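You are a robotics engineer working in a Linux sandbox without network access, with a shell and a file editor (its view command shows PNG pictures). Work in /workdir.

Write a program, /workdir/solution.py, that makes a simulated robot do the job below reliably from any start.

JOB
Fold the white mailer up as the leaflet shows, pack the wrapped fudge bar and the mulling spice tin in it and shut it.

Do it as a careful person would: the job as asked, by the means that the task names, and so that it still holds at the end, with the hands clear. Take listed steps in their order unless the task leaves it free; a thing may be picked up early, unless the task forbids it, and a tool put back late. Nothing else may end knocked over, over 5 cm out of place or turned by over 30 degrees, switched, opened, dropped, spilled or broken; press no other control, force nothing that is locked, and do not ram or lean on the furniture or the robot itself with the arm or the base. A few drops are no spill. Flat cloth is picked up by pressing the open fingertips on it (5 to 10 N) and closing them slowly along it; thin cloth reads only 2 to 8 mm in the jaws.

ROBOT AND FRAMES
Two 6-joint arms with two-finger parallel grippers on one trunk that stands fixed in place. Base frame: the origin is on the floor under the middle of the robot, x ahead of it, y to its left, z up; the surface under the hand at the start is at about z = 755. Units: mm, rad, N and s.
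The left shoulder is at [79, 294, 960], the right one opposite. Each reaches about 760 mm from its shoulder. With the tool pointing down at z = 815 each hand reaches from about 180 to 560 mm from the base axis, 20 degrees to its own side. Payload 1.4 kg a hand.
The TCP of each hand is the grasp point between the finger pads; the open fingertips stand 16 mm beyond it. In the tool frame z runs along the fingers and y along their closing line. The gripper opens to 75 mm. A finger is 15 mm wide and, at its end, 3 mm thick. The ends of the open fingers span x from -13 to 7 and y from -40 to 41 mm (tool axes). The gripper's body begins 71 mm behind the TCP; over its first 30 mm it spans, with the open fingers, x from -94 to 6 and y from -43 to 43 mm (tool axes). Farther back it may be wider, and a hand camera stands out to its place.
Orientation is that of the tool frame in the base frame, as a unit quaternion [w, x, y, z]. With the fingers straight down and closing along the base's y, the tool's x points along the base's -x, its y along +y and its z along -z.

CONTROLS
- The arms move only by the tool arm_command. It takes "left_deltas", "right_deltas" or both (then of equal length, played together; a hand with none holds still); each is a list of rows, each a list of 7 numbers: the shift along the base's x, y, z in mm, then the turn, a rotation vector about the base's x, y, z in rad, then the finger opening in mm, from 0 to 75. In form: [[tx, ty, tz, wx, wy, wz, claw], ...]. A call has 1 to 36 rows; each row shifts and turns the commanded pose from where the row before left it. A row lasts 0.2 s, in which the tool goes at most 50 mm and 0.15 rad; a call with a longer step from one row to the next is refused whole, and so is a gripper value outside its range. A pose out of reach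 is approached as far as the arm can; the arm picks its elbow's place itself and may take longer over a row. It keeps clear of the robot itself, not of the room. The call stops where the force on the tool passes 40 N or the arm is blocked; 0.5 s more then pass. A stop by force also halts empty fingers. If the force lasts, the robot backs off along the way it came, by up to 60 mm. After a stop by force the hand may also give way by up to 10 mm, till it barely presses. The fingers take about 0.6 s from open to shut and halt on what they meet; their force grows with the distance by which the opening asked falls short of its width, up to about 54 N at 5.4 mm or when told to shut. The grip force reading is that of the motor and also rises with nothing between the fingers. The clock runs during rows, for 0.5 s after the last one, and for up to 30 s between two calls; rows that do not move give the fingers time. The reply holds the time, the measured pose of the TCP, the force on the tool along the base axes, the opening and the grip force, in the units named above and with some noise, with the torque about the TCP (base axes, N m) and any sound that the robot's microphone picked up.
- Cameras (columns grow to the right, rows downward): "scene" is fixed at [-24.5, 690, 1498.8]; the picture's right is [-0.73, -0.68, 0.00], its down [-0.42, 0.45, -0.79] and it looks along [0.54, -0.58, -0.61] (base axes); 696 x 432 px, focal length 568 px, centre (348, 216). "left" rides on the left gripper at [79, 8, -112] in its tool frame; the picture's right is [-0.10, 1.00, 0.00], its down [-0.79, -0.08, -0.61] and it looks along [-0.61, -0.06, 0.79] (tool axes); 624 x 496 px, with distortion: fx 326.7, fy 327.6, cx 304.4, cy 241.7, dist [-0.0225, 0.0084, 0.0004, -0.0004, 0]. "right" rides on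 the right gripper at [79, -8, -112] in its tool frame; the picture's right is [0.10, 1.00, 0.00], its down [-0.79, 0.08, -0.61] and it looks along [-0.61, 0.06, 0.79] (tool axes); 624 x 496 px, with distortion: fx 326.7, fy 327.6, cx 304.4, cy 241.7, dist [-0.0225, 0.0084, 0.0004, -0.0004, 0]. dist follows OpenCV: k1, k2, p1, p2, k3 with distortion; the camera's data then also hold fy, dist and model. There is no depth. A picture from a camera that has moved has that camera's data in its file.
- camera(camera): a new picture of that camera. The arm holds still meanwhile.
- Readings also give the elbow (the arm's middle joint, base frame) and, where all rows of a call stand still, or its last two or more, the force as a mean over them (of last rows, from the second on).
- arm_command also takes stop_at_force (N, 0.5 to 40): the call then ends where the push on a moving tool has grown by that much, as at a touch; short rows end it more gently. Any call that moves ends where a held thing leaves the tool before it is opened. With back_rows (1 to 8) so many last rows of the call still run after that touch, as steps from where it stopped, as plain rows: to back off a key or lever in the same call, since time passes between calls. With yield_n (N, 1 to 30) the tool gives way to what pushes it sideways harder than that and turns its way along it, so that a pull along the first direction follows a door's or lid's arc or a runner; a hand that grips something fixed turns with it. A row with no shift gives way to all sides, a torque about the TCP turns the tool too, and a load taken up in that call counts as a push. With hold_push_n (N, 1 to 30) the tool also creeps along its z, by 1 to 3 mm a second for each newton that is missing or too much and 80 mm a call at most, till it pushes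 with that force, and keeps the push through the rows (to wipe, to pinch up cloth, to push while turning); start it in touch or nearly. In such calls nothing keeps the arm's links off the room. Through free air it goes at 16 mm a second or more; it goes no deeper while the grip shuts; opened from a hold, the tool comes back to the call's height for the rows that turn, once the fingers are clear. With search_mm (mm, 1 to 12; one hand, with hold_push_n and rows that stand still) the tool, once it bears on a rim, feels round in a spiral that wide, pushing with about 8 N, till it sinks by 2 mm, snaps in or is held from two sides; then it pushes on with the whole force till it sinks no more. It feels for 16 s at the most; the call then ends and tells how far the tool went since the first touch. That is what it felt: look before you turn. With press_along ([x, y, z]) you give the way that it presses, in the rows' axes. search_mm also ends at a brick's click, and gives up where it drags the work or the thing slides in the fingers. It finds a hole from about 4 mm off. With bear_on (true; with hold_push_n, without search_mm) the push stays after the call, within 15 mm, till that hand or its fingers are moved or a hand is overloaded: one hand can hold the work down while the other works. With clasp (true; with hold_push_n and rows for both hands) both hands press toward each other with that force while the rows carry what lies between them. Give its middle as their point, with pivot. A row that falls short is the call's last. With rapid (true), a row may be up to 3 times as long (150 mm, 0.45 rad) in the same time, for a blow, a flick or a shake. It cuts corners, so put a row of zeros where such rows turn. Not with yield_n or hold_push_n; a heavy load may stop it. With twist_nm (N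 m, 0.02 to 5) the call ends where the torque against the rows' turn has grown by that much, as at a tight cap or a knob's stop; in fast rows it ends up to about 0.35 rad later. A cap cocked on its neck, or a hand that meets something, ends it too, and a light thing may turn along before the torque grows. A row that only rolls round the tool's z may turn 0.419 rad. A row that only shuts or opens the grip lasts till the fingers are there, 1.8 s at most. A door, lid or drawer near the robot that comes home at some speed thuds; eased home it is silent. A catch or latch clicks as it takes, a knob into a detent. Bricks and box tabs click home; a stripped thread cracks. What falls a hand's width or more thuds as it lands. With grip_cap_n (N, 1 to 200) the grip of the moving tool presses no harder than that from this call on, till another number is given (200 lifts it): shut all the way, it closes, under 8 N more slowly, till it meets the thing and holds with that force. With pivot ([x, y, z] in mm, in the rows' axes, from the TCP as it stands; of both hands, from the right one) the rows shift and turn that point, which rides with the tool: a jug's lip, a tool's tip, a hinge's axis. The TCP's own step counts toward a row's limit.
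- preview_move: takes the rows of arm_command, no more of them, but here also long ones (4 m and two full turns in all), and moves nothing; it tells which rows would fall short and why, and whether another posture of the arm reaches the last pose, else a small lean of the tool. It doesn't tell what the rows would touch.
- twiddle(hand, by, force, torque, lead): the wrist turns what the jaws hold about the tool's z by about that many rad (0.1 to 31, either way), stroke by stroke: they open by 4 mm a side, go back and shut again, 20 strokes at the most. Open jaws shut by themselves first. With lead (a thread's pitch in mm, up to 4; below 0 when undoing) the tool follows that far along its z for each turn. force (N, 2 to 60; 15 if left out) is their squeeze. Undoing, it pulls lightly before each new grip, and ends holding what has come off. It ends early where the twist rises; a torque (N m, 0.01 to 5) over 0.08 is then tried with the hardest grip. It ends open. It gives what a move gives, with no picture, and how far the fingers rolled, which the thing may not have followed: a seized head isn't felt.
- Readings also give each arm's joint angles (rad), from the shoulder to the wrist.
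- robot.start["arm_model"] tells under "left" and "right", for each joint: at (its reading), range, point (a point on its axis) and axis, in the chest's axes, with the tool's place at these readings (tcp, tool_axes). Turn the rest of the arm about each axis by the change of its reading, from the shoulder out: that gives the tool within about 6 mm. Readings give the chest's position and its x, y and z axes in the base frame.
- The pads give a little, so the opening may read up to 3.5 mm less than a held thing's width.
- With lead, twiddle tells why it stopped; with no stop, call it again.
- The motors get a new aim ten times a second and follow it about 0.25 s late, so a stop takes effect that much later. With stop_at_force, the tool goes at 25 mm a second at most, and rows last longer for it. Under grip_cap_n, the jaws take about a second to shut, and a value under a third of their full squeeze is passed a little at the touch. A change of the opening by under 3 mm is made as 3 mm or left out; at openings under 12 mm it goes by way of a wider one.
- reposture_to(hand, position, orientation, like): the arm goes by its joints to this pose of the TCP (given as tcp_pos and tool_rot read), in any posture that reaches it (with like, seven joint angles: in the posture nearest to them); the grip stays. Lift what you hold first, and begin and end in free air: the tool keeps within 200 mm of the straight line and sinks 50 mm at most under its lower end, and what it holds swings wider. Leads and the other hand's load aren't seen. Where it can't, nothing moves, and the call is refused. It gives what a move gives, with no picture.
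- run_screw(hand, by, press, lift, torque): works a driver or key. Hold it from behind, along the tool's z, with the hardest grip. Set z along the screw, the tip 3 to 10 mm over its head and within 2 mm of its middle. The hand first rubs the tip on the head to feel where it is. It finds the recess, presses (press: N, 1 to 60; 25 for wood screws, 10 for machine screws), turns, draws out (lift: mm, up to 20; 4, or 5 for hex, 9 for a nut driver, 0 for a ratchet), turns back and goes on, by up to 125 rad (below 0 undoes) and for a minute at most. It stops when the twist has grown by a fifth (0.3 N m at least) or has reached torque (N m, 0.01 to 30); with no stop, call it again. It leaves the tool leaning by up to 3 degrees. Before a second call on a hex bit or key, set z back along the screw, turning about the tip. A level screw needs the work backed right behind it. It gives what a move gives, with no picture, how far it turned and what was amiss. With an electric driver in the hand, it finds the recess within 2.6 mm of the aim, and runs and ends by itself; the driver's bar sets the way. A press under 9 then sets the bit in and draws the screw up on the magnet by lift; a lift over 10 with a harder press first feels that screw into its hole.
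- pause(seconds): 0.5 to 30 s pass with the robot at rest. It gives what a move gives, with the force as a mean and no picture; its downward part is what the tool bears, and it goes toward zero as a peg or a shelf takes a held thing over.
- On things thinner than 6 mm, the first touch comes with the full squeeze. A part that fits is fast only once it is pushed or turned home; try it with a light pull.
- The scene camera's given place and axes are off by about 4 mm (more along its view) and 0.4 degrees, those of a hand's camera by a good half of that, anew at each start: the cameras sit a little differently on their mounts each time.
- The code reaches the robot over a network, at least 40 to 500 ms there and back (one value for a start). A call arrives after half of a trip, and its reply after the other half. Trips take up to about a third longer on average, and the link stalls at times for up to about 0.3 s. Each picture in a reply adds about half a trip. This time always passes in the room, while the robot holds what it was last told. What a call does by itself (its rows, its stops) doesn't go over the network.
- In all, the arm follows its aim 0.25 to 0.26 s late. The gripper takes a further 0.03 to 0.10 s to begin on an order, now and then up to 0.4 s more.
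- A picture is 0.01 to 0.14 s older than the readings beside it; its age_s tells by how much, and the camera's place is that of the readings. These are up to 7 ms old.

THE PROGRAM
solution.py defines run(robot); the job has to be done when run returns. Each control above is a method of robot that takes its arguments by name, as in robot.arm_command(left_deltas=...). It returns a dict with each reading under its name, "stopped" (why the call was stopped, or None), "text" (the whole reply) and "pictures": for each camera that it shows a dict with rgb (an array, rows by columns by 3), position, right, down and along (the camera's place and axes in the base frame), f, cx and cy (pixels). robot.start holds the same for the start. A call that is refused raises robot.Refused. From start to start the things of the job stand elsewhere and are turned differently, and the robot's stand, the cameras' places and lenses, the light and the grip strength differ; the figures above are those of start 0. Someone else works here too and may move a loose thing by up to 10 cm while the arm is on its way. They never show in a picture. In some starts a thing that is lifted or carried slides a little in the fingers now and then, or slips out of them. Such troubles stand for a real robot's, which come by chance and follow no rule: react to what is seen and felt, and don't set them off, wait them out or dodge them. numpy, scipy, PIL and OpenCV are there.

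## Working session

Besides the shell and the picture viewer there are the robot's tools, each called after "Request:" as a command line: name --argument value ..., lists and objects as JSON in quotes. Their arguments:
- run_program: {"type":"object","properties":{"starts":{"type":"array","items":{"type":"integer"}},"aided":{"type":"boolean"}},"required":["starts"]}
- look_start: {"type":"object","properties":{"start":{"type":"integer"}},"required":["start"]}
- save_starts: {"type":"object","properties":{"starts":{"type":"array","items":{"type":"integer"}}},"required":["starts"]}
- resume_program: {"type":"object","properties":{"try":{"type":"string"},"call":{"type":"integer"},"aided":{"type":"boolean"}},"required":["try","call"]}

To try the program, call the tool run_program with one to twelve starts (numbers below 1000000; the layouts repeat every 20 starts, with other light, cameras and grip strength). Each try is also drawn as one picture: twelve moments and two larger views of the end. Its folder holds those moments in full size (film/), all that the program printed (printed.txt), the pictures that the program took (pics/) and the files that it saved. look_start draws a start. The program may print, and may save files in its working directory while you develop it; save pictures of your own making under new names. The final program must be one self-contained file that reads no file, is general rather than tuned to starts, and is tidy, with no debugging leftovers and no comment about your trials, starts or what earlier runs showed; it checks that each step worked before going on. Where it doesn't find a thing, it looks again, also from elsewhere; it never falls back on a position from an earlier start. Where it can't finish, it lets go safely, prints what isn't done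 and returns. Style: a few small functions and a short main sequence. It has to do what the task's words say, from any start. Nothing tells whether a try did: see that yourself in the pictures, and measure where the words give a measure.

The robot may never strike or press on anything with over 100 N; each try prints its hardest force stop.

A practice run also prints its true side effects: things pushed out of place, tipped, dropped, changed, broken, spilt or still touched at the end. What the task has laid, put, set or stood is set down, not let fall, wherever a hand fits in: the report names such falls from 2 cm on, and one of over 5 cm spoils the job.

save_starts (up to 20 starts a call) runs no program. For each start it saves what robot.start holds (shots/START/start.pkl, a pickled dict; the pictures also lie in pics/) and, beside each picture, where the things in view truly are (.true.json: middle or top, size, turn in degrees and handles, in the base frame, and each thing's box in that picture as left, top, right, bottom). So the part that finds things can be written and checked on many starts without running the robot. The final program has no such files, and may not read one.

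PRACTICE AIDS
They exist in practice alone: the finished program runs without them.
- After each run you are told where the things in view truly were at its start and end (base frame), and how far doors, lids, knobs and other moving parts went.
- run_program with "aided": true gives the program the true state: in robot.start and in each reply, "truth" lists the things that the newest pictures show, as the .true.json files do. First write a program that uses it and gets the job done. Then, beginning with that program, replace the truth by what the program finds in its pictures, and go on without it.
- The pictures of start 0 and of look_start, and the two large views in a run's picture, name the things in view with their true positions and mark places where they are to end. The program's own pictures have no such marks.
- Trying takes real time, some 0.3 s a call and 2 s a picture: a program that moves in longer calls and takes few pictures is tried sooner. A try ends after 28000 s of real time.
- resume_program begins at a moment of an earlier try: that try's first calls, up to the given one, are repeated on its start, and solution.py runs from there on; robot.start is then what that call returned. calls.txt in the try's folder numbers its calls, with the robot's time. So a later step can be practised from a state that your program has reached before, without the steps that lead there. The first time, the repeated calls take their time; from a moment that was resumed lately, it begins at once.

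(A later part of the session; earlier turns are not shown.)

```bash
cd /workdir; cat src/c_steps.py | head -330
```

```text
# ---------------------------------------------------------------- holding the mailer

@contextmanager
def leaning(b, s, pose, force, grip):
    """Keep a hand pressed down on the mailer meanwhile."""
    b.go(s, At(shift(z=50) @ pose, grip=grip), shift(z=7) @ pose)
    b.go(s, pose, At(pose, down(force)), step=5)
    yield
    pose = b.aim(s)
    b.go(s, pose, shift(z=70) @ pose)
    park(b, s)


@contextmanager
def holding_floor(b, s):
    """Keep a hand pressed on the floor of the mailer, between its front and back walls."""
    pose = hand(s, (0, 22, 3), -90, 35)
    above = shift(0, s * 40, 90) @ pose
    b.go(s, At(above, grip=20), shift(z=8) @ pose)
    b.go(s, *[At(shift(z=8) @ pose, grip=75)] * 3, pose, At(pose, down(20)), step=5)
    yield
    pose = b.aim(s)
    b.go(s, pose, *[At(shift(z=6) @ pose, grip=20)] * 4, above)
    park(b, s)


@contextmanager
def holding_front(b, s):
    """Grip the front wall, set it upright, bring the mailer to the work place by it and keep it down there."""
    def grip_at(angle):
        return panel_poses({'front': angle})['front'] @ rigid(ry(-90), (-96, s * 50, 1.5)) @ hand(s, (0, 0, 0), -90, 47)
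    pose = grip_at(b.angles['front'])
    b.go(s, At(withdrawn(pose, 70), grip=34), pose)
    b.grip(s, 0)
    require(b.arms[s].width > 0.7, 'the front wall is not between the fingers')
    b.mailer, b.angles['front'] = WORK_PLACE, 88
    b.go(s, grip_at(88), step=8)
    b.settle(s)
    b.go(s, At(grip_at(88), down(8)))
    yield
    pose = b.aim(s)
    b.go(s, pose, *[At(pose, grip=30)] * 4, withdrawn(pose, 70))
    park(b, s)


def drag(b, goal, loose={}):
    """Slide the blank to a place on the table, with both hands pressed on its side flaps."""
    poses = {s: hand(s, (-15, 170, 3), -90, 22) for s in SIDES}
    for _ in range(5):
        b.move({s: [At(shift(z=60) @ pose, grip=0)] for s, pose in poses.items()}, step=45)
        b.approach(LEFT, shift(z=60) @ poses[LEFT], loose)
        way = inv(b.mailer) @ goal
        if np.linalg.norm(way[:3, 3]) < 12 and abs(yaw_of(way)) < 4:
            return
        ends = {s: blend(np.eye(4), way, 1.35) @ pose for s, pose in poses.items()}
        pushes = {s: down(6) + 2.7 * unit((ends[s] - poses[s])[:3, 3]) for s in SIDES}
        b.move({s: [shift(z=7) @ pose] for s, pose in poses.items()})
        b.move({s: [pose, At(pose, down(6)), At(pose, pushes[s]), At(ends[s], pushes[s]), At(ends[s], down(3))]
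                for s, pose in poses.items()}, step=12)
        b.move({s: [end, shift(z=30) @ end] for s, end in ends.items()})
        b.mailer = goal
    raise Stuck('the mailer does not slide')


# ---------------------------------------------------------------- front and back walls

def spring(angle, rest):
    """The torque (N mm) with which the crease of the front or back wall resists."""
    return 6 * np.clip(angle - rest, 0, 0.3 * angle + 12)


def peel(b, name, crease, out, length, behind, yaw, pitch, force):
    """Bend a flat panel up a little: one fingertip leans behind its crease, the other hooks its edge, the hand tips."""
    out, width, loose = vec(*out, 0), length + behind, {name: (0, 45)}
    wide = min(75, width + 9)

    def at(angle, span, grip=None, force=0, lever=1, height=0):
        R = turn(angle * np.cross(out, (0, 0, 1)))
        middle = vec(*crease, CARD + height) - behind * out + R @ out * span / 2
        return At(rigid(R, middle) @ hand(LEFT, (0, 0, 0), yaw, pitch), down(force), grip, -lever * R @ out * span / 2)
    b.approach(LEFT, at(-4, wide, wide, height=40), loose)
    if b.angles[name] < 12:
        b.go(LEFT, at(-4, wide, height=8))
        b.settle(LEFT)
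        b.go(LEFT, at(-4, wide), at(-4, wide, force=4, lever=0), step=4)
        b.go(LEFT, *[at(-4, width, width - 1, 4, 0)] * 2, at(-4, width, force=force, lever=0.4))
        b.go(LEFT, *[at(-4, width - 1, width - 10, force, 0.4)] * 4, grip_cap_n=12)
        for angles in ((4, 12, 20), (29, 38)):
            b.go(LEFT, *[at(a, width - 1 - a / 10, force=force) for a in angles])
        b.wait(4)
        b.go(LEFT, at(30, width - 6, wide, 5), at(23, wide, force=1), at(19, wide, height=8), grip_cap_n=FREE_GRIP)
        b.go(LEFT, shift(*4 * out[:2], 40) @ b.aim(LEFT))
        b.approach(LEFT, at(-4, wide, height=45), loose)
    require(b.angles[name] >= 12, f'the {name} stays flat')


def from_side(x, y, z):
    """The left hand laid over to its side, so that its fingers can reach in under a panel."""
    return hand(LEFT, (x, y, z), roll=-52)


def raise_lid(b):
    """Get a fingertip under the lid, by way of its left wing, and swing it up so that the back wall stays half raised."""
    def under(angle, rest=0, y=None):
        radius, R = np.interp(angle, (10, 55, 85), (112, 105, 95)), ry(-angle)
        y = y or np.interp(angle, (10, 70), (82, 72))
        force = (spring(angle, rest) + 30 * R[0, 0]) / radius * R[:, 2] + (0, -1.5 * max(0, 1 - angle / 80), 0)
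        return At(from_side(*(R @ (radius, y, -2) + (54, 0, 4))), force)
    loose = {'back': (0, 70), 'left wing': (0, 45)}
    survey(b, LEFT, loose)
    if b.angles['back'] < 25:
        drag(b, shift(312, 30, TABLE))
        park(b, RIGHT)
        peel(b, 'left wing', (176, 77.3), (0, 1), 53.7, 12, 0, 20, 22)
        b.go(LEFT, At(hand(LEFT, (170, 150, 70), 0, 10, -25), grip=0))
        with leaning(b, RIGHT, hand(RIGHT, (-10, 30, 3), -80, 35), 15, 0):
            b.approach(LEFT, from_side(170, 160, 35), {'left wing': (10, 40)})
            b.go(LEFT, from_side(170, 142, 9))
            b.settle(LEFT)
            b.go(LEFT, from_side(170, 130, 5), At(from_side(168, 84, 5), (0, -2, 0)), step=6)
            b.go(LEFT, *[under(a) for a in range(5, 97, 7)], step=8)
            b.wait(2)
            b.go(LEFT, *[under(a, 50, 78) for a in range(85, 40, -10)], under(33, y=100).pose, under(33, y=180).pose, step=12)
            b.go(LEFT, hand(LEFT, (60, 220, 110), -45, 15, -25))
        b.angles['back'] = 35
        survey(b, LEFT, loose)
    require(b.angles['back'] >= 25, 'the lid stays flat')


def fold_front(b):
    """Push the front wall up and far enough over that it springs back to upright."""
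    def at(angle, rest, gap=0, lift=0):
        over, torque = np.interp(angle, (80, 100), (0, 1)), 0.75 * spring(angle, rest)
        edge = np.maximum(on_panel('front', (-116, -55, 0), {'front': angle})[0] + (-1 - gap, 0, lift - 12), (-999, -999, 3))
        face, normal = on_panel('front', (-104, -55, -2), {'front': angle})
        pose = rigid(ry(np.interp(angle, (20, 100), (-25, -10))), edge + over * (face - edge)) @ hand(LEFT, (0, 0, 0), -90, 28)
        return At(pose, (1 - over) * vec(min(5, torque / 62 / np.sin(np.radians(angle))), 0, 0) + over * normal * torque / 50, 0)
    loose = {'front': (0, 100), 'back': (20, 70)}
    survey(b, LEFT, loose)
    if b.angles['front'] < 12:
        drag(b, shift(x=12) @ WORK_PLACE, {'back': (20, 70)})
        park(b, RIGHT)
        peel(b, 'front', (-54, 50), (-1, 0), 62, 6, -90, 10, 18)
    rest = b.angles['front']
    if rest < 74:
        b.go(LEFT, at(rest, rest, 12, 60))
        with leaning(b, RIGHT, hand(RIGHT, (-10, 160, 3), -90, 38), 22, 75):
            b.go(LEFT, at(rest, rest, 12, 20))
            b.settle(LEFT)
            b.go(LEFT, at(rest, rest, 12), step=4)
            for angles in np.split(np.linspace(rest, 135, 16), 4):
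                b.go(LEFT, *[at(a, rest) for a in angles], step=6)
            b.go(LEFT, At(at(150, rest).pose, (3, 0, -12)))
            b.wait(10)
            b.go(LEFT, at(135, 85), at(120, 85), at(100, 85), at(85, 85, 5), at(75, 85, 10, 60), step=10)
            park(b, LEFT)
        b.angles.update({'front': 87, 'left front ear': -11, 'right front ear': -11})
        survey(b, LEFT, loose)
    require(b.angles['front'] >= 74, 'the front wall does not stand')


def fold_back(b):
    """Push the back wall over by the lid, far enough that it springs back to upright."""
    def at(angle, rest, y=70):
        radius, torque = np.interp(angle, (30, 90), (88, 80)), 0.75 * spring(angle, rest)
        point, normal = on_panel('lid', (54 + radius, y, -2.5), {'back': angle, 'lid': torque * (1 - 61 / radius) / 5.4})
        return At(from_side(*point), torque / radius * (normal - np.interp(angle, (70, 95), (0.35, 0)) * ry(90) @ normal))
    loose = {'front': (55, 100), 'back': (20, 100)}
    survey(b, LEFT, loose)
    rest = b.angles['back']
    if rest < 72:
        with leaning(b, RIGHT, hand(RIGHT, (5, 192, 3), -90, 38), 22, 75):
            b.go(LEFT, hand(LEFT, (60, 200, 100), -45, 15, -25), from_side(122, 172, 22), from_side(122, 78, 22))
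            b.go(LEFT, *[at(a, rest) for a in np.linspace(rest - 3, 132, 12)], step=12)
            b.go(LEFT, At(at(152, rest).pose, (-3, 0, -12)))
            b.wait(10)
            b.go(LEFT, *[at(a, 85) for a in (135, 120, 110, 100, 85, 68)], step=10)
            b.go(LEFT, at(68, 85, 190), hand(LEFT, (40, 230, 110), -45, 15, -25))
        b.angles.update({'back': 84, 'left back ear': -9, 'right back ear': -9})
        survey(b, LEFT, loose)
    require(b.angles['back'] >= 72, 'the back wall does not stand')


# ---------------------------------------------------------------- ears and side walls

WALLS = {'front': (55, 100), 'back': (55, 100)}
ENDS = {1: 'back', -1: 'front'}


def flatten_wing(b):
    """Twist the left wing, by which the lid was lifted, back out of the hand's way."""
    def at(angle, **others):
        wing = panel_poses({**b.angles, **others, 'left wing': angle})['left wing']
        return wing @ rigid(ry(90), (172, 103.3, 1.5)) @ hand(LEFT, (0, 0, 0), -90, 40)
    pose = at(b.angles['left wing'])
    b.go(LEFT, At(withdrawn(pose, 60), grip=40), pose)
    b.grip(LEFT, 0, 20)
    b.go(LEFT, at(-14, back=88, lid=0), step=8)
    b.wait(3)
    pose = at(0, back=88, lid=0)
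    b.go(LEFT, pose, *[At(pose, grip=40)] * 3, withdrawn(pose, 60), grip_cap_n=FREE_GRIP)
    b.angles['left wing'] = 0


def fold_ear(b, s, end):
    """Push an ear in with the shut fingers, far enough that it springs back to square."""
    name = part(s, ENDS[end] + ' ear')

    def at(angle, rest, gap=0):
        lever = np.interp(angle, (0, 45), (43, 34))
        point, normal = on_panel(name, (end * 80, s * (85.3 + lever), -gap), {**b.angles, name: angle})
        point += (end * np.interp(angle, (0, 60, 110, 160), (11 + 3 * end, 2, 0, -2.5)),
                  s * np.interp(angle, (0, 60, 120, 160), (0, 5, 5, 1)), 0)
        roll = np.interp(angle, (10, 60), (24, 18)) if end > 0 else -5
        pose = shift(*point) @ hand(s, (0, 0, 0), -90, np.interp(angle, (0, 60), (46, 43)), roll)
        return At(pose, normal * np.clip(1.4 * (angle - rest), 0, 25 + angle / 4) / lever)
    rest = b.angles[name]
    pose = at(rest, rest, 9).pose
    b.go(s, At(hand(s, (0, 200, 90), -90, 35), grip=0), shift(0, s * 50, 35) @ pose, shift(0, s * 35, 5) @ pose, pose)
    b.settle(s)
    for angles in np.split(np.linspace(rest, 145 + 4 * end, 15), 3):
        b.go(s, *[at(a, rest) for a in angles], step=8)
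    b.wait(8)
    b.go(s, *[at(a, 95) for a in (135, 120, 100, 80)], step=8)
    b.go(s, shift(0, s * 70, 25) @ b.aim(s))
    b.angles[name] = 89


def fold_ears(b, s):
    ears = {end: part(s, name + ' ear') for end, name in ENDS.items()}
    loose = {**WALLS, **{name: (-20, 120) for name in ears.values()}}
    survey(b, -s, WALLS)
    with holding_floor(b, -s):
        survey(b, s, {**loose, part(s, 'wing'): (-5, 40)})
        if s == LEFT and b.angles['left wing'] > 10:
            flatten_wing(b)
        for end, name in ears.items():
            if b.angles[name] < 78:
                survey(b, s, WALLS)
                fold_ear(b, s, end)
        park(b, s)
    survey(b, s, loose)
    require(all(b.angles[name] >= 78 for name in ears.values()), f'the {SIDES[s]} ears do not stay in')


def right_back_wall(b, s):
    """Draw the back wall upright by its ear."""
    name = part(s, 'back ear')

    def at(wall, ear):
        now, square = (panel_poses({'back': w, name: e})[name] for w, e in ((wall, ear), (90, 90)))
        return now @ inv(square) @ hand(s, (22, 85.3, 36), 0, 37)
    pose = at(b.angles['back'], b.angles[name])
    b.go(s, hand(s, (-30, 130, 150), -40, 30), At(withdrawn(pose, 70), grip=34), pose)
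    b.grip(s, 0, 20)
    b.go(s, at((b.angles['back'] + 91) / 2, 90), At(at(91, 90), down(2)), step=6)
    b.go(s, *[At(at(91, 90), grip=34)] * 4, withdrawn(at(91, 90), 70), hand(s, (-30, 130, 150), -40, 30), grip_cap_n=FREE_GRIP)
    b.angles['back'] = 87


def roll_side(b, s):
    """Lift a side flap and roll it over the ears. The other hand, on the front wall, tips the mailer to let a finger under."""
    def at(total):
        outer = min(90, total * np.interp(total, (0, 120), (0.8, 0.75)))
        angles = {part(s, 'outer'): outer, part(s, 'top'): (total - outer) / 2, part(s, 'inner'): (total - outer) / 2}
        lever, depth = np.interp(total, (60, 120, 180, 270), (48, 45, 42, 40)), np.interp(total, (0, 180, 240), (2.5, 2, 0))
        (x, y, z), normal = on_panel(part(s, 'inner'), (0, s * (155.6 + lever), -depth), angles)
        grip = np.interp(total, (140, 175, 200, 235, 270), (0, 58, 58, 44, 12))
        pose = hand(s, (x, s * y, max(z, 6)), 0, np.interp(total, (10, 70), (0, 30)), np.interp(total, (20, 100, 180), (-52, -38, 0)))
        return At(pose @ shift(y=s * grip / 2), normal * np.interp(total, (0, 30, 120, 200, 270), (0, 0.8, 1.5, 2.5, 0)), grip)
    holder = b.aim(-s)
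    b.go(s, At(hand(s, (0, 255, 70), roll=-52), grip=0), hand(s, (0, 245, 10), roll=-52))
    b.settle(s)
    b.go(-s, holder, about(vec(0, -s * 88, 0), rx(s * 9)) @ holder, step=6)
    b.go(s, hand(s, (0, 203, 8), roll=-52), at(15).pose, step=10)
    b.go(-s, holder, At(holder, down(8)), step=6)
    b.go(s, *[at(total) for total in np.linspace(25, 240, 23)], step=10)


def seat_tabs(b, s):
    """Squeeze the double wall shut while lifting it, then stroke it down till both its tabs have clicked home."""
    def at(z, y=85.3, force=0, grip=None):
        return At(hand(s, (0, y, z), 0, 30), down(force), grip)
    b.clicks = 0
    b.go(s, at(32, 82, grip=30), at(36, 84, grip=22), step=2)
    for squeeze in (4, 8, 3, 10):
        b.go(s, *[at(36, grip=15)] * 2, at(40), at(43, grip=8), step=2, grip_cap_n=FREE_GRIP)
        b.grip(s, 0, rows=2)
        b.go(s, *[at(40)] * 3, grip_cap_n=squeeze)
        b.go(s, at(26, force=4 + 1.5 * squeeze), step=2)
        if b.clicks >= 2:
            break
    b.go(s, *[at(28, grip=30)] * 4, at(100), hand(s, (-30, 130, 150), -40, 30), grip_cap_n=FREE_GRIP)


def lock_side(b, s):
    survey(b, -s, WALLS)
    with holding_front(b, -s):
        survey(b, s, WALLS)
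        if b.angles['back'] < 80:
            right_back_wall(b, s)
            survey(b, s, WALLS)
        roll_side(b, s)
        seat_tabs(b, s)
        park(b, s)
    require(b.clicks >= 2, f'the {SIDES[s]} tabs have not clicked')
    b.angles.update({'front': 90, 'back': 90, part(s, 'front ear'): 90, part(s, 'back ear'): 90,
                     part(s, 'outer'): 90, part(s, 'top'): 80, part(s, 'inner'): 99})


# ---------------------------------------------------------------- packing

GRASP = hand(LEFT, (-2, 0, 1), 0, 30)


def level(pose):
    return rigid(rz(yaw_of(pose)), pose[:3, 3])


def look_inside(b, item):
    s = item.side
    view = b.approach(s, At(hand(s, (-20, 70, 130), -90, 15), grip=75))
    return spot(view, item, b.mailer @ shift(z=CARD), 60)


def look_on_table(b, item, x, y):
    s = item.side
    b.go(s, At(inv(b.mailer) @ hand(s, (x, y, TABLE + 180), pitch=10), grip=0), step=45)
```

```bash
cd /workdir; cat src/c_steps.py | tail -n +331; cat devrun.py; cat mk.sh last.sh
```

```text
    return spot(b.look(s), item, shift(x + 60, s * y, TABLE), 230)


def find(b, item):
    """The item's pose in the room. Look near where it was last seen first, then from the other places."""
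    places = [(450, 330), (350, 330), (280, 260), (440, 440)]
    if item in b.last_seen:
        places.sort(key=lambda place: distance(shift(place[0] + 40, item.side * place[1], TABLE), b.last_seen[item]))
    for place in places:
        pose = look_on_table(b, item, *place)
        if pose is not None:
            b.last_seen[item] = pose
            return pose
    raise Stuck(f'the {item.name} is not in sight')


def easier_way_round(b, s, pose):
    """Of the two ways to take an item at a pose in the room, the one that leaves the arm's joints more play."""
    arm = b.arms[s]

    def play(pose):
        q = arm.q
        try:
            for f in np.linspace(0.2, 1, 5):
                q = arm.joints_for(blend(arm.tool(arm.q) @ TIP, pose @ GRASP, f), q)
        except Stuck:
            return -1
        return np.min([q - arm.limits[:, 0], arm.limits[:, 1] - q])
    return max(pose, pose @ rigid(rz(180)), key=play)


def pick(b, item, pose):
    """Home in on the item, which was seen at a pose in the room, and grip it softly. Gives its pose in the mailer's frame."""
    s, width = item.side, item.size[1]
    pose, height = inv(b.mailer) @ easier_way_round(b, s, level(pose)), 70
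    for _ in range(6):
        b.go(s, At(shift(-0.3 * height * pose[0, 0], -0.3 * height * pose[1, 0], height) @ pose @ GRASP, grip=75))
        b.settle(s)
        seen = spot(b.look(s), item, b.mailer @ pose, 50)
        require(seen is not None, f'the {item.name} is not where it was seen')
        seen = inv(b.mailer) @ level(seen)
        seen = min(seen, seen @ rigid(rz(180)), key=lambda turned: abs(yaw_of(inv(pose) @ turned)))
        steady, pose = distance(seen, pose) < 8 and abs(yaw_of(inv(pose) @ seen)) < 8, seen
        if steady and height < 70:
            break
        height = 28 if steady else 70
    b.go(s, pose @ GRASP, At(pose @ GRASP, down(2)), step=8)
    b.go(s, *[At(pose @ GRASP, down(1), width + 8)] * 2)
    b.grip(s, 0, 5, rows=6)
    require(holds(b, item), f'the {item.name} is not between the fingers')
    return pose


def holds(b, item):
    return abs(b.arms[item.side].width - item.size[1]) < 5


def set_down(b, item, tips):
    """Lower the item till it rests, with the fingertips at that pose, let go of it and lift the hand."""
    s = item.side
    b.go(s, shift(z=5) @ tips, At(tips, down(2)), step=6)
    b.go(s, *[At(tips, grip=item.size[1] + 7)] * 4, grip_cap_n=FREE_GRIP)
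    b.go(s, shift(z=25) @ tips, shift(z=100) @ tips @ shift(x=15), step=12)


def clear_work_place(b, item):
    """If the item lies where the mailer and the hands will need room, move it outward, just above the table."""
    s, pose = item.side, find(b, item)
    x, y = pose[:2, 3]
    corners = apply(pose, [(i * item.size[0] / 2, j * item.size[1] / 2, 0) for i in SIDES for j in SIDES])
    if np.any((corners[:, 0] < 490) & (s * corners[:, 1] < 285)):
        pose = pick(b, item, pose)
        goal = shift(*b.mailer[:3, :3].T @ (0, s * 360 - y, 0)) @ pose
        b.go(s, shift(z=10) @ pose @ GRASP, shift(z=10) @ goal @ GRASP, step=15)
        kept = holds(b, item)
        set_down(b, item, goal @ GRASP)
        require(kept, f'the {item.name} has slipped')
        b.last_seen[item] = b.mailer @ goal
    park(b, s)


def hold_on_item(b, item, view):
    """The fingertips' pose in the frame of the item that they carry, as the picture shows it."""
    require(holds(b, item), f'the {item.name} has slipped')
    tips = b.mailer @ b.tips(item.side)
    seen = spot(view, item, tips @ inv(GRASP), 25, vec(3, 3, 5, 2, 10, 3))
    if seen is None:
        return GRASP
    return min(inv(seen) @ tips, rigid(rz(180)) @ inv(seen) @ tips, key=lambda hold: np.linalg.norm(turn_of(hold @ inv(GRASP))))


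def pack(b, item):
    s, goal = item.side, shift(3, item.side * 30, CARD)
    survey(b, s)
    pose = pick(b, item, find(b, item))
    beside = shift(-25, s * 240, 95) @ GRASP
    b.go(s, shift(z=20) @ pose @ GRASP, shift(x=-25, z=70) @ pose @ GRASP, beside, shift(x=-25, z=90) @ goal @ GRASP, step=25)
    hold = hold_on_item(b, item, b.approach(s, shift(z=75) @ goal @ GRASP))
    b.go(s, shift(z=40) @ goal @ hold, step=10)
    b.settle(s)
    set_down(b, item, goal @ hold)
    park(b, s)
    pose = look_inside(b, item)
    park(b, s)
    require(pose is not None and distance(inv(b.mailer) @ pose, goal) < 12, f'the {item.name} does not lie in the mailer')


# ---------------------------------------------------------------- shutting the lid

def fold_flap(b):
    """The right hand holds the lid while the left pushes the tuck flap over, as hard as it takes."""
    def at(angle, force=0, gap=0):
        depth = gap + np.interp(angle, (30, 90), (4, 0))
        point, normal = on_panel('flap', (266, 38, -depth), {'back': 89, 'flap': angle})
        return At(hand(LEFT, point, -90, 58), force * normal, 0)
    loose = {'lid': (-12, 20), 'flap': (-25, 100)}
    survey(b, LEFT, loose)
    if b.angles['flap'] < 62:
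        lid = panel_poses({'back': 89})['lid'] @ rigid(ry(90), (150, -62, 1.5)) @ hand(RIGHT, (0, 0, 0), -90, 72)
        angles, force = np.linspace(b.angles['flap'], 125, 25), 1
        start = at(angles[0], gap=14)
        b.move({s: [hand(s, (20, 230, 160), -90, 55)] for s in SIDES})
        b.move({RIGHT: [At(withdrawn(lid, 110), grip=34), lid], LEFT: [shift(0, 90, 10) @ start.pose, start]})
        b.settle(LEFT)
        b.grip(RIGHT, 0)
        for stretch in np.split(angles[1:], 8):
            path = [at(a, force + more) for a, more in zip(stretch, (0.3, 0.55, 0.8))]
            b.move({LEFT: path, RIGHT: [At(lid, -p.force * (0.7, 1, 0)) for p in path]}, step=8)
            force = np.clip(force + 0.8 + b.trail(LEFT) @ unit(path[-1].force) / 5, 1, 9)
        b.wait(3)
        b.move({LEFT: [at(105, 0.6 * force), at(85, 0.2 * force), at(62)], RIGHT: [lid]}, step=8)
        b.move({LEFT: [shift(0, 130, 15) @ b.aim(LEFT)], RIGHT: [At(lid, grip=34)] * 4 + [withdrawn(lid, 110)]})
        park(b, LEFT, RIGHT)
        b.angles['flap'] = 72
        survey(b, LEFT, loose)
    require(b.angles['flap'] >= 62, 'the tuck flap does not stay bent')


def fold_wing(b, s):
    """Push a wing in, then pinch it flat against the lid, so that it springs back to square."""
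    name = part(s, 'wing')

    def at(angle, rest, gap=0):
        angles = {'back': 89, 'lid': np.interp(angle - rest, (0, 25, 50, 90), (0, 4, 4, 0)), name: angle}
        point, normal = on_panel(name, (157, s * 114.3, -gap - np.interp(angle, (40, 90), (4, 0))), angles)
        grip = np.interp(angle, (35, 65), (0, 1)) * (np.interp(angle, (120, 150), (66, 58)) - point[0])
        pose = shift(*point) @ hand(s, (0, 0, 0), -90, 75, np.interp(angle, (20, 70), (-8, 0))) @ shift(y=s * grip / 2)
        return At(pose, normal * np.interp(angle - rest, (0, 30, 110, 140), (0, 1.6, 2.5, 0)), np.clip(grip, 0, 75))
    loose = {'lid': (-12, 20), name: (-10, 115)}
    survey(b, -s)
    with holding_front(b, -s):
        survey(b, s, loose)
        rest = b.angles[name]
        start = at(rest, rest, 12)
        b.go(s, hand(s, (20, 220, 140), -90, 55), shift(y=s * 60) @ start.pose, start)
        b.settle(s)
        for angles in np.split(np.linspace(rest, 158, 15), 3):
            b.go(s, *[at(a, rest) for a in angles], step=8)
        b.wait(6)
        b.go(s, *[at(a, 93) for a in (140, 120, 100, 85)], step=8)
        b.go(s, shift(y=s * 80) @ b.aim(s))
        park(b, s)
    b.angles[name] = 92
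    survey(b, s, loose)
    require(b.angles[name] >= 85, f'the {name} does not stay in')


def astride(front, rear):
    """The left hand's pose and opening that put its fingertips on two points."""
    across = rear - front
    return hand(LEFT, (front + rear) / 2, -90, 25, np.degrees(np.arctan2(across[2], across[0]))), np.linalg.norm(across)


def push_lid(lid, force, grip, slope=0, lever=69, gap=0):
    """The rear fingertip on the back of the lid."""
    point, normal = on_panel('lid', (115 + lever, 0, -gap), {'back': 89.5, 'lid': lid})
    return At(astride(point - ry(-slope) @ (grip, 0, 0), point)[0], force * normal, grip)


def pinch_lid(lid, flap, rest, gap=0):
    """One fingertip on the lid and one on its flap, with the force that keeps both bent."""
    angles = {'back': 89.5, 'lid': lid, 'flap': flap}
    (front, on_flap), (rear, on_lid) = on_panel('flap', (251, 0, -gap), angles), on_panel('lid', (184, 0, 0), angles)
    flap_force = 3.8 * (flap - rest) / 31
    lid_force = max(0.2, (np.interp(lid, (50, 62), (110, 170)) - flap_force * (31 + 105 * np.cos(np.radians(flap)))) / 69)
    pose, grip = astride(front, rear)
    return At(pose, lid_force * on_lid + flap_force * on_flap, grip)


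def tuck_flap(b):
    """With the lid half down, bend the flap under and steer it in behind the front wall."""
    rest, extra = b.angles['flap'], np.zeros(3)
    for stretch in (((47, rest, 14), (47, rest, 9), (47, rest, 4), (47, rest + 10, 0), (47, 90, 0)),
                    ((47, 97, 0), (47, 104, 0)), ((47, 110, 0), (47, 116, 0)), ((49, 116, 0), (51, 116, 0)),
                    ((55, 116, 0), (59, 116, 0)), ((63, 116, 0), (67, 116, 0)), ((68, 116, 0),)):
        path = [pinch_lid(lid, flap, rest, gap) for lid, flap, gap in stretch]
        b.go(LEFT, *[at._replace(force=at.force + extra) for at in path], step=6)
        extra = np.clip(extra + b.trail(LEFT) * (0.2, 0, 0.3), -4, 4)
    return path[-1].grip


def shut_lid(b):
    rim = hand(RIGHT, (0, 85.5, 64), -90, 50)
    survey(b, LEFT, {'lid': (-12, 20), 'flap': (50, 100)})
    b.go(RIGHT, At(shift(0, -60, 50) @ rim, grip=64))
    b.approach(RIGHT, shift(0, -20, 30) @ rim)
    b.settle(RIGHT)
    with leaning(b, RIGHT, rim, 10, 64):
        start = push_lid(0, 0, 74, lever=89, gap=6)
        b.sight(LEFT, {})
        b.go(LEFT, At(shift(0, 110, 70) @ start.pose, grip=74), shift(z=55) @ start.pose)
        b.settle(LEFT)
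        b.go(LEFT, start, *[push_lid(lid, force, 74, lever=89) for lid, force in ((0, 0), (10, 1.6), (25, 2.4))], step=6)
        b.go(LEFT, push_lid(35, 2.2, 74, -3, 89), push_lid(42, 2, 74, -8, 79), push_lid(49, 2, 74, -9), step=6)
        grip = tuck_flap(b)
        b.go(LEFT, *[push_lid(lid, force, grip + 3.1 * k, slope) for k, (lid, force, slope) in enumerate(
            ((70, 4, 26), (72, 4, 18), (74, 4, 11), (77, 4, 5), (80, 4, 0), (85, 5, -2), (91, 8, -4)))], step=6)
        b.wait(5)
        b.go(LEFT, b.aim(LEFT), shift(z=50) @ b.aim(LEFT))
        park(b, LEFT)
    b.angles.update(lid=90, flap=89)
    survey(b, LEFT, {'lid': (30, 92), 'flap': (50, 120)})
    require(b.angles['lid'] > 84, 'the lid does not stay shut')


# ---------------------------------------------------------------- the job

STEPS = (('find the mailer', find_mailer),
         ('find the fudge bar', partial(clear_work_place, item=FUDGE)),
         ('find the spice tin', partial(clear_work_place, item=TIN)),
         ('raise the lid', raise_lid),
         ('fold the front wall up', fold_front),
         ('fold the back wall up', fold_back),
         ('fold the left ears in', partial(fold_ears, s=LEFT)),
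         ('fold the right ears in', partial(fold_ears, s=RIGHT)),
         ('lock the left side wall', partial(lock_side, s=LEFT)),
         ('lock the right side wall', partial(lock_side, s=RIGHT)),
         ('pack the fudge bar', partial(pack, item=FUDGE)),
         ('pack the spice tin', partial(pack, item=TIN)),
         ('fold the tuck flap', fold_flap),
         ('fold the left wing', partial(fold_wing, s=LEFT)),
         ('fold the right wing', partial(fold_wing, s=RIGHT)),
         ('shut the lid', shut_lid))


def attempt(b, step, tries=4):
    """Do a step, which checks its own result. After a failure let go and begin it anew."""
    for _ in range(tries):
        try:
            step(b)
            return True
        except (Stuck, b.robot.Refused) as trouble:
            print('Trouble:', trouble)
            let_go(b)
    return False


def run(robot):
    b = Bench(robot)
    for k, (_, step) in enumerate(STEPS):
        if not attempt(b, step):
            print('Not done:', '; '.join(what for what, _ in STEPS[k:]))
            return
    print('The mailer is folded, packed and shut.')
"""Development wrapper round sol.py: logs estimates against the truth, keeps pictures and checkpoints."""
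import sys,pickle,glob,copy,traceback,inspect,time
sys.path.insert(0,'/workdir')
import numpy as np, sol
from sheet import folder
from dev import things,angles_of,ab,brief
np.set_printoptions(precision=0,suppress=True,linewidth=200)
def where():
    f=inspect.currentframe()
    while f:
        if f.f_code.co_filename.endswith('sol.py') and f.f_code.co_name not in('go','move','play','grip','approach','park','survey','look','sight','settle','wait'): return f'{f.f_code.co_name}:{f.f_lineno}'
        f=f.f_back
def state(b): return copy.deepcopy({k:v for k,v in b.__dict__.items() if k!='robot'})
class Spy:
    def __init__(s,robot,n=0): s._r=robot; s.start=robot.start; s.Refused=robot.Refused; s.n=n; s.log=[]; s.calls=[]; s.last=robot.start; s.truth=robot.start.get('truth'); s.bench=None
    def __getattr__(s,name):
        def f(**kw):
            r=getattr(s._r,name)(**kw); s.n+=1; w=where()
            if r.get('truth'): s.truth=r['truth']
            if name=='camera':
                p=r['pictures'][kw['camera']]
                s.log.append(dict(tag=f'{s.n} {w}',cam=kw['camera'],pic=p,truth=r.get('truth'),state=state(s.bench)))
            else:
                s.last=r; s.calls.append(dict(n=s.n,at=w,kw=kw,reply={k:v for k,v in r.items() if k not in('pictures',)}))
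                if r.get('stopped'): print('  STOP',s.n,w,r['stopped'][:90])
                for l in r['text'].split('\n'):
                    if any(k in l.lower() for k in('heard','short','reach')): print('  TEXT',s.n,w,l[-100:])
            return r
        return f
FIT=[]
def hook():
    fit,sight,spot,hear,cal=sol.fit_mailer,sol.Bench.sight,sol.spot,sol.Bench.hear,sol.calibrate
    def fit2(*a,**k): r=fit(*a,**k); FIT.append(f'{r[2]}/{r[3]}'); return r
    def sight2(b,s,loose,*a,**k):
        del FIT[:]; old=b.mailer
        try: return sight(b,s,loose,*a,**k)
        finally:
            t=b.robot.truth; A=angles_of(t); m=[x for x in things(t) if x['name']=='white mailer']; L=b.robot.log[-1]; L.update(loose=loose,after=state(b))
            d=sol.inv(old)@b.mailer
            e=f"err{b.mailer[0,3]-m[0]['centre'][0]:.0f},{b.mailer[1,3]-m[0]['centre'][1]:.0f},{sol.yaw_of(b.mailer)-m[0]['yaw']-90:.0f}" if m else ''
            off=[k for k in sol.PANELS if k in loose or (k in A and abs(A[k]-b.angles[k])>12)]
            print(f" #{len(b.robot.log)-1} {b.robot.n} {where()} {'LR'[s<0]} {' '.join(FIT)} M{b.mailer[0,3]:.0f},{b.mailer[1,3]:.0f},{sol.yaw_of(b.mailer):.0f} d{d[0,3]:.0f},{d[1,3]:.0f} {e} h{b.arms[s].bias[2]:.0f}",*[f"{ab(k)}{'=' if k in loose else '!'}{b.angles[k]:.0f}"+(f'/{A[k]:.0f}' if k in A else '') for k in off])
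    def spot2(view,item,*a,**k):
        r=spot(view,item,*a,**k); b=B[0]; T=[x for x in things(b.robot.truth) if item.name in x['name']]; b.robot.log[-1].update(spot=(item.name,a,r,view.pose))
        print(f" #{len(b.robot.log)-1} {b.robot.n} {where()} {item.name}",None if r is None else f'{r[:3,3]} y{sol.yaw_of(r):.0f}','true',*[f"{np.array(x['centre'])} y{x['yaw']} t{x.get('tilt')}" for x in T]); return r
    def hear2(b,r):
        hear(b,r); c=b.robot.calls[-1]; c.update(tips={s:b.tips(s) for s in sol.SIDES},aim={s:b.aim(s) for s in sol.SIDES},push={s:b.arms[s].push for s in sol.SIDES})
    def cal2(b,s): r=cal(b,s); print(' calib',*FIT,f'rms {r:.2f}',np.degrees([a.offsets for a in b.arms.values()]).round(1).tolist(),*[a.bias for a in b.arms.values()],b.mailer[:2,3]); return r
    sol.fit_mailer,sol.Bench.sight,sol.spot,sol.Bench.hear,sol.calibrate=fit2,sight2,spot2,hear2,cal2
B=[]
def film(names,rows,cams):
    """Cut the moves of these functions into short calls, with a picture after each."""
    play=sol.Bench.play
    def play2(b,aims,**o):
        w=where()
        if w.split(':')[0] not in names or getattr(b,'_in',0): return play(b,aims,**o)
        n=len(next(iter(aims.values()))); k=-(-n//rows); cuts=np.linspace(0,n,k+1).round().astype(int)
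        for i,j in zip(cuts,cuts[1:]):
            b._in=1
            try: play(b,{s:a[i:j] for s,a in aims.items()},**o)
            finally: b._in=0
            for c in cams: b.robot.camera(camera=sol.SIDES[{'own':1,'other':-1}[c]*list(aims)[0]] if c in('own','other') else c)
            print(f"   ~{len(b.robot.log)-len(cams)} {w}",*[f"{'LR'[s<0]}{b.aim(s)[:3,3]} tr{b.trail(s)} w{b.arms[s].width:.0f}/{b.arms[s].grip:.0f}" for s in aims],'|',' '.join(x for x in brief(b.robot.truth).split() if not SHOW or any(x.startswith(p) for p in SHOW)))
    sol.Bench.play=play2
SHOW=[]
def main(robot,resume=None,until=99,tries=None,snap=(),rows=6,cams=('scene',),show=''):
    """resume: (run, step number)"""
    out=sys.stdout; sys.stdout=open('out.txt','w',buffering=1); hook(); film(snap,rows,cams); SHOW[:]=show.split(); first=0; t0=time.time()
    if resume:
        n,st=pickle.load(open(folder(resume[0])+f'/ck_{resume[1]}.pkl','rb')); first=resume[1]
        b=sol.Bench.__new__(sol.Bench); b.__dict__.update(st); b.robot=spy=Spy(robot,n)
    else: spy=Spy(robot); b=sol.Bench(spy)
    spy.bench=b; B.append(b); res='all done'
    try:
        for k,(what,step) in list(enumerate(sol.STEPS))[first:until+1]:
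            pickle.dump((spy.n,state(b)),open(f'ck_{k}.pkl','wb')); print(f"STEP {k} {what} call {spy.n} t{spy.last['time_s']:.0f} real{time.time()-t0:.0f}")
            if not sol.attempt(b,step,**({'tries':tries} if tries else {})): res=f'FAILED {k} {what}'; break
        else: pickle.dump((spy.n,state(b)),open(f'ck_{k+1}.pkl','wb'))
    except Exception: traceback.print_exc(file=sys.stdout); res='CRASH'
    print('END',res,spy.n,brief(spy.truth)); pickle.dump(spy.log,open('log.pkl','wb')); pickle.dump(spy.calls,open('calls.pkl','wb')); sys.stdout=out; print(res)
#!/bin/bash
# mk.sh "kwargs": dev solution.py round the current sol.py
cd /workdir; ./build.sh; printf "import sys\nsys.path.insert(0,'/workdir')\nimport devrun\ndef run(robot): devrun.main(robot,$1)\n" > solution.py
#!/bin/bash
d=$(ls -d /workdir/runs/* | tail -1); echo $d; date +%T; if [ -n "$S" ]; then sed -E "s/ (LBE|LFE|RBE|RFE|LI|LO|LT|RI|RO|RT)=[-0-9]+//g" $d/out.txt; else cat $d/out.txt; fi | cut -c1-${W:-230}
n=$(basename $d | cut -c1-3); [ -f $d/log.pkl ] && python3 /workdir/sheet.py $((10#$n)) "${1:-all}" ${2:-4} ${3:-400}
```

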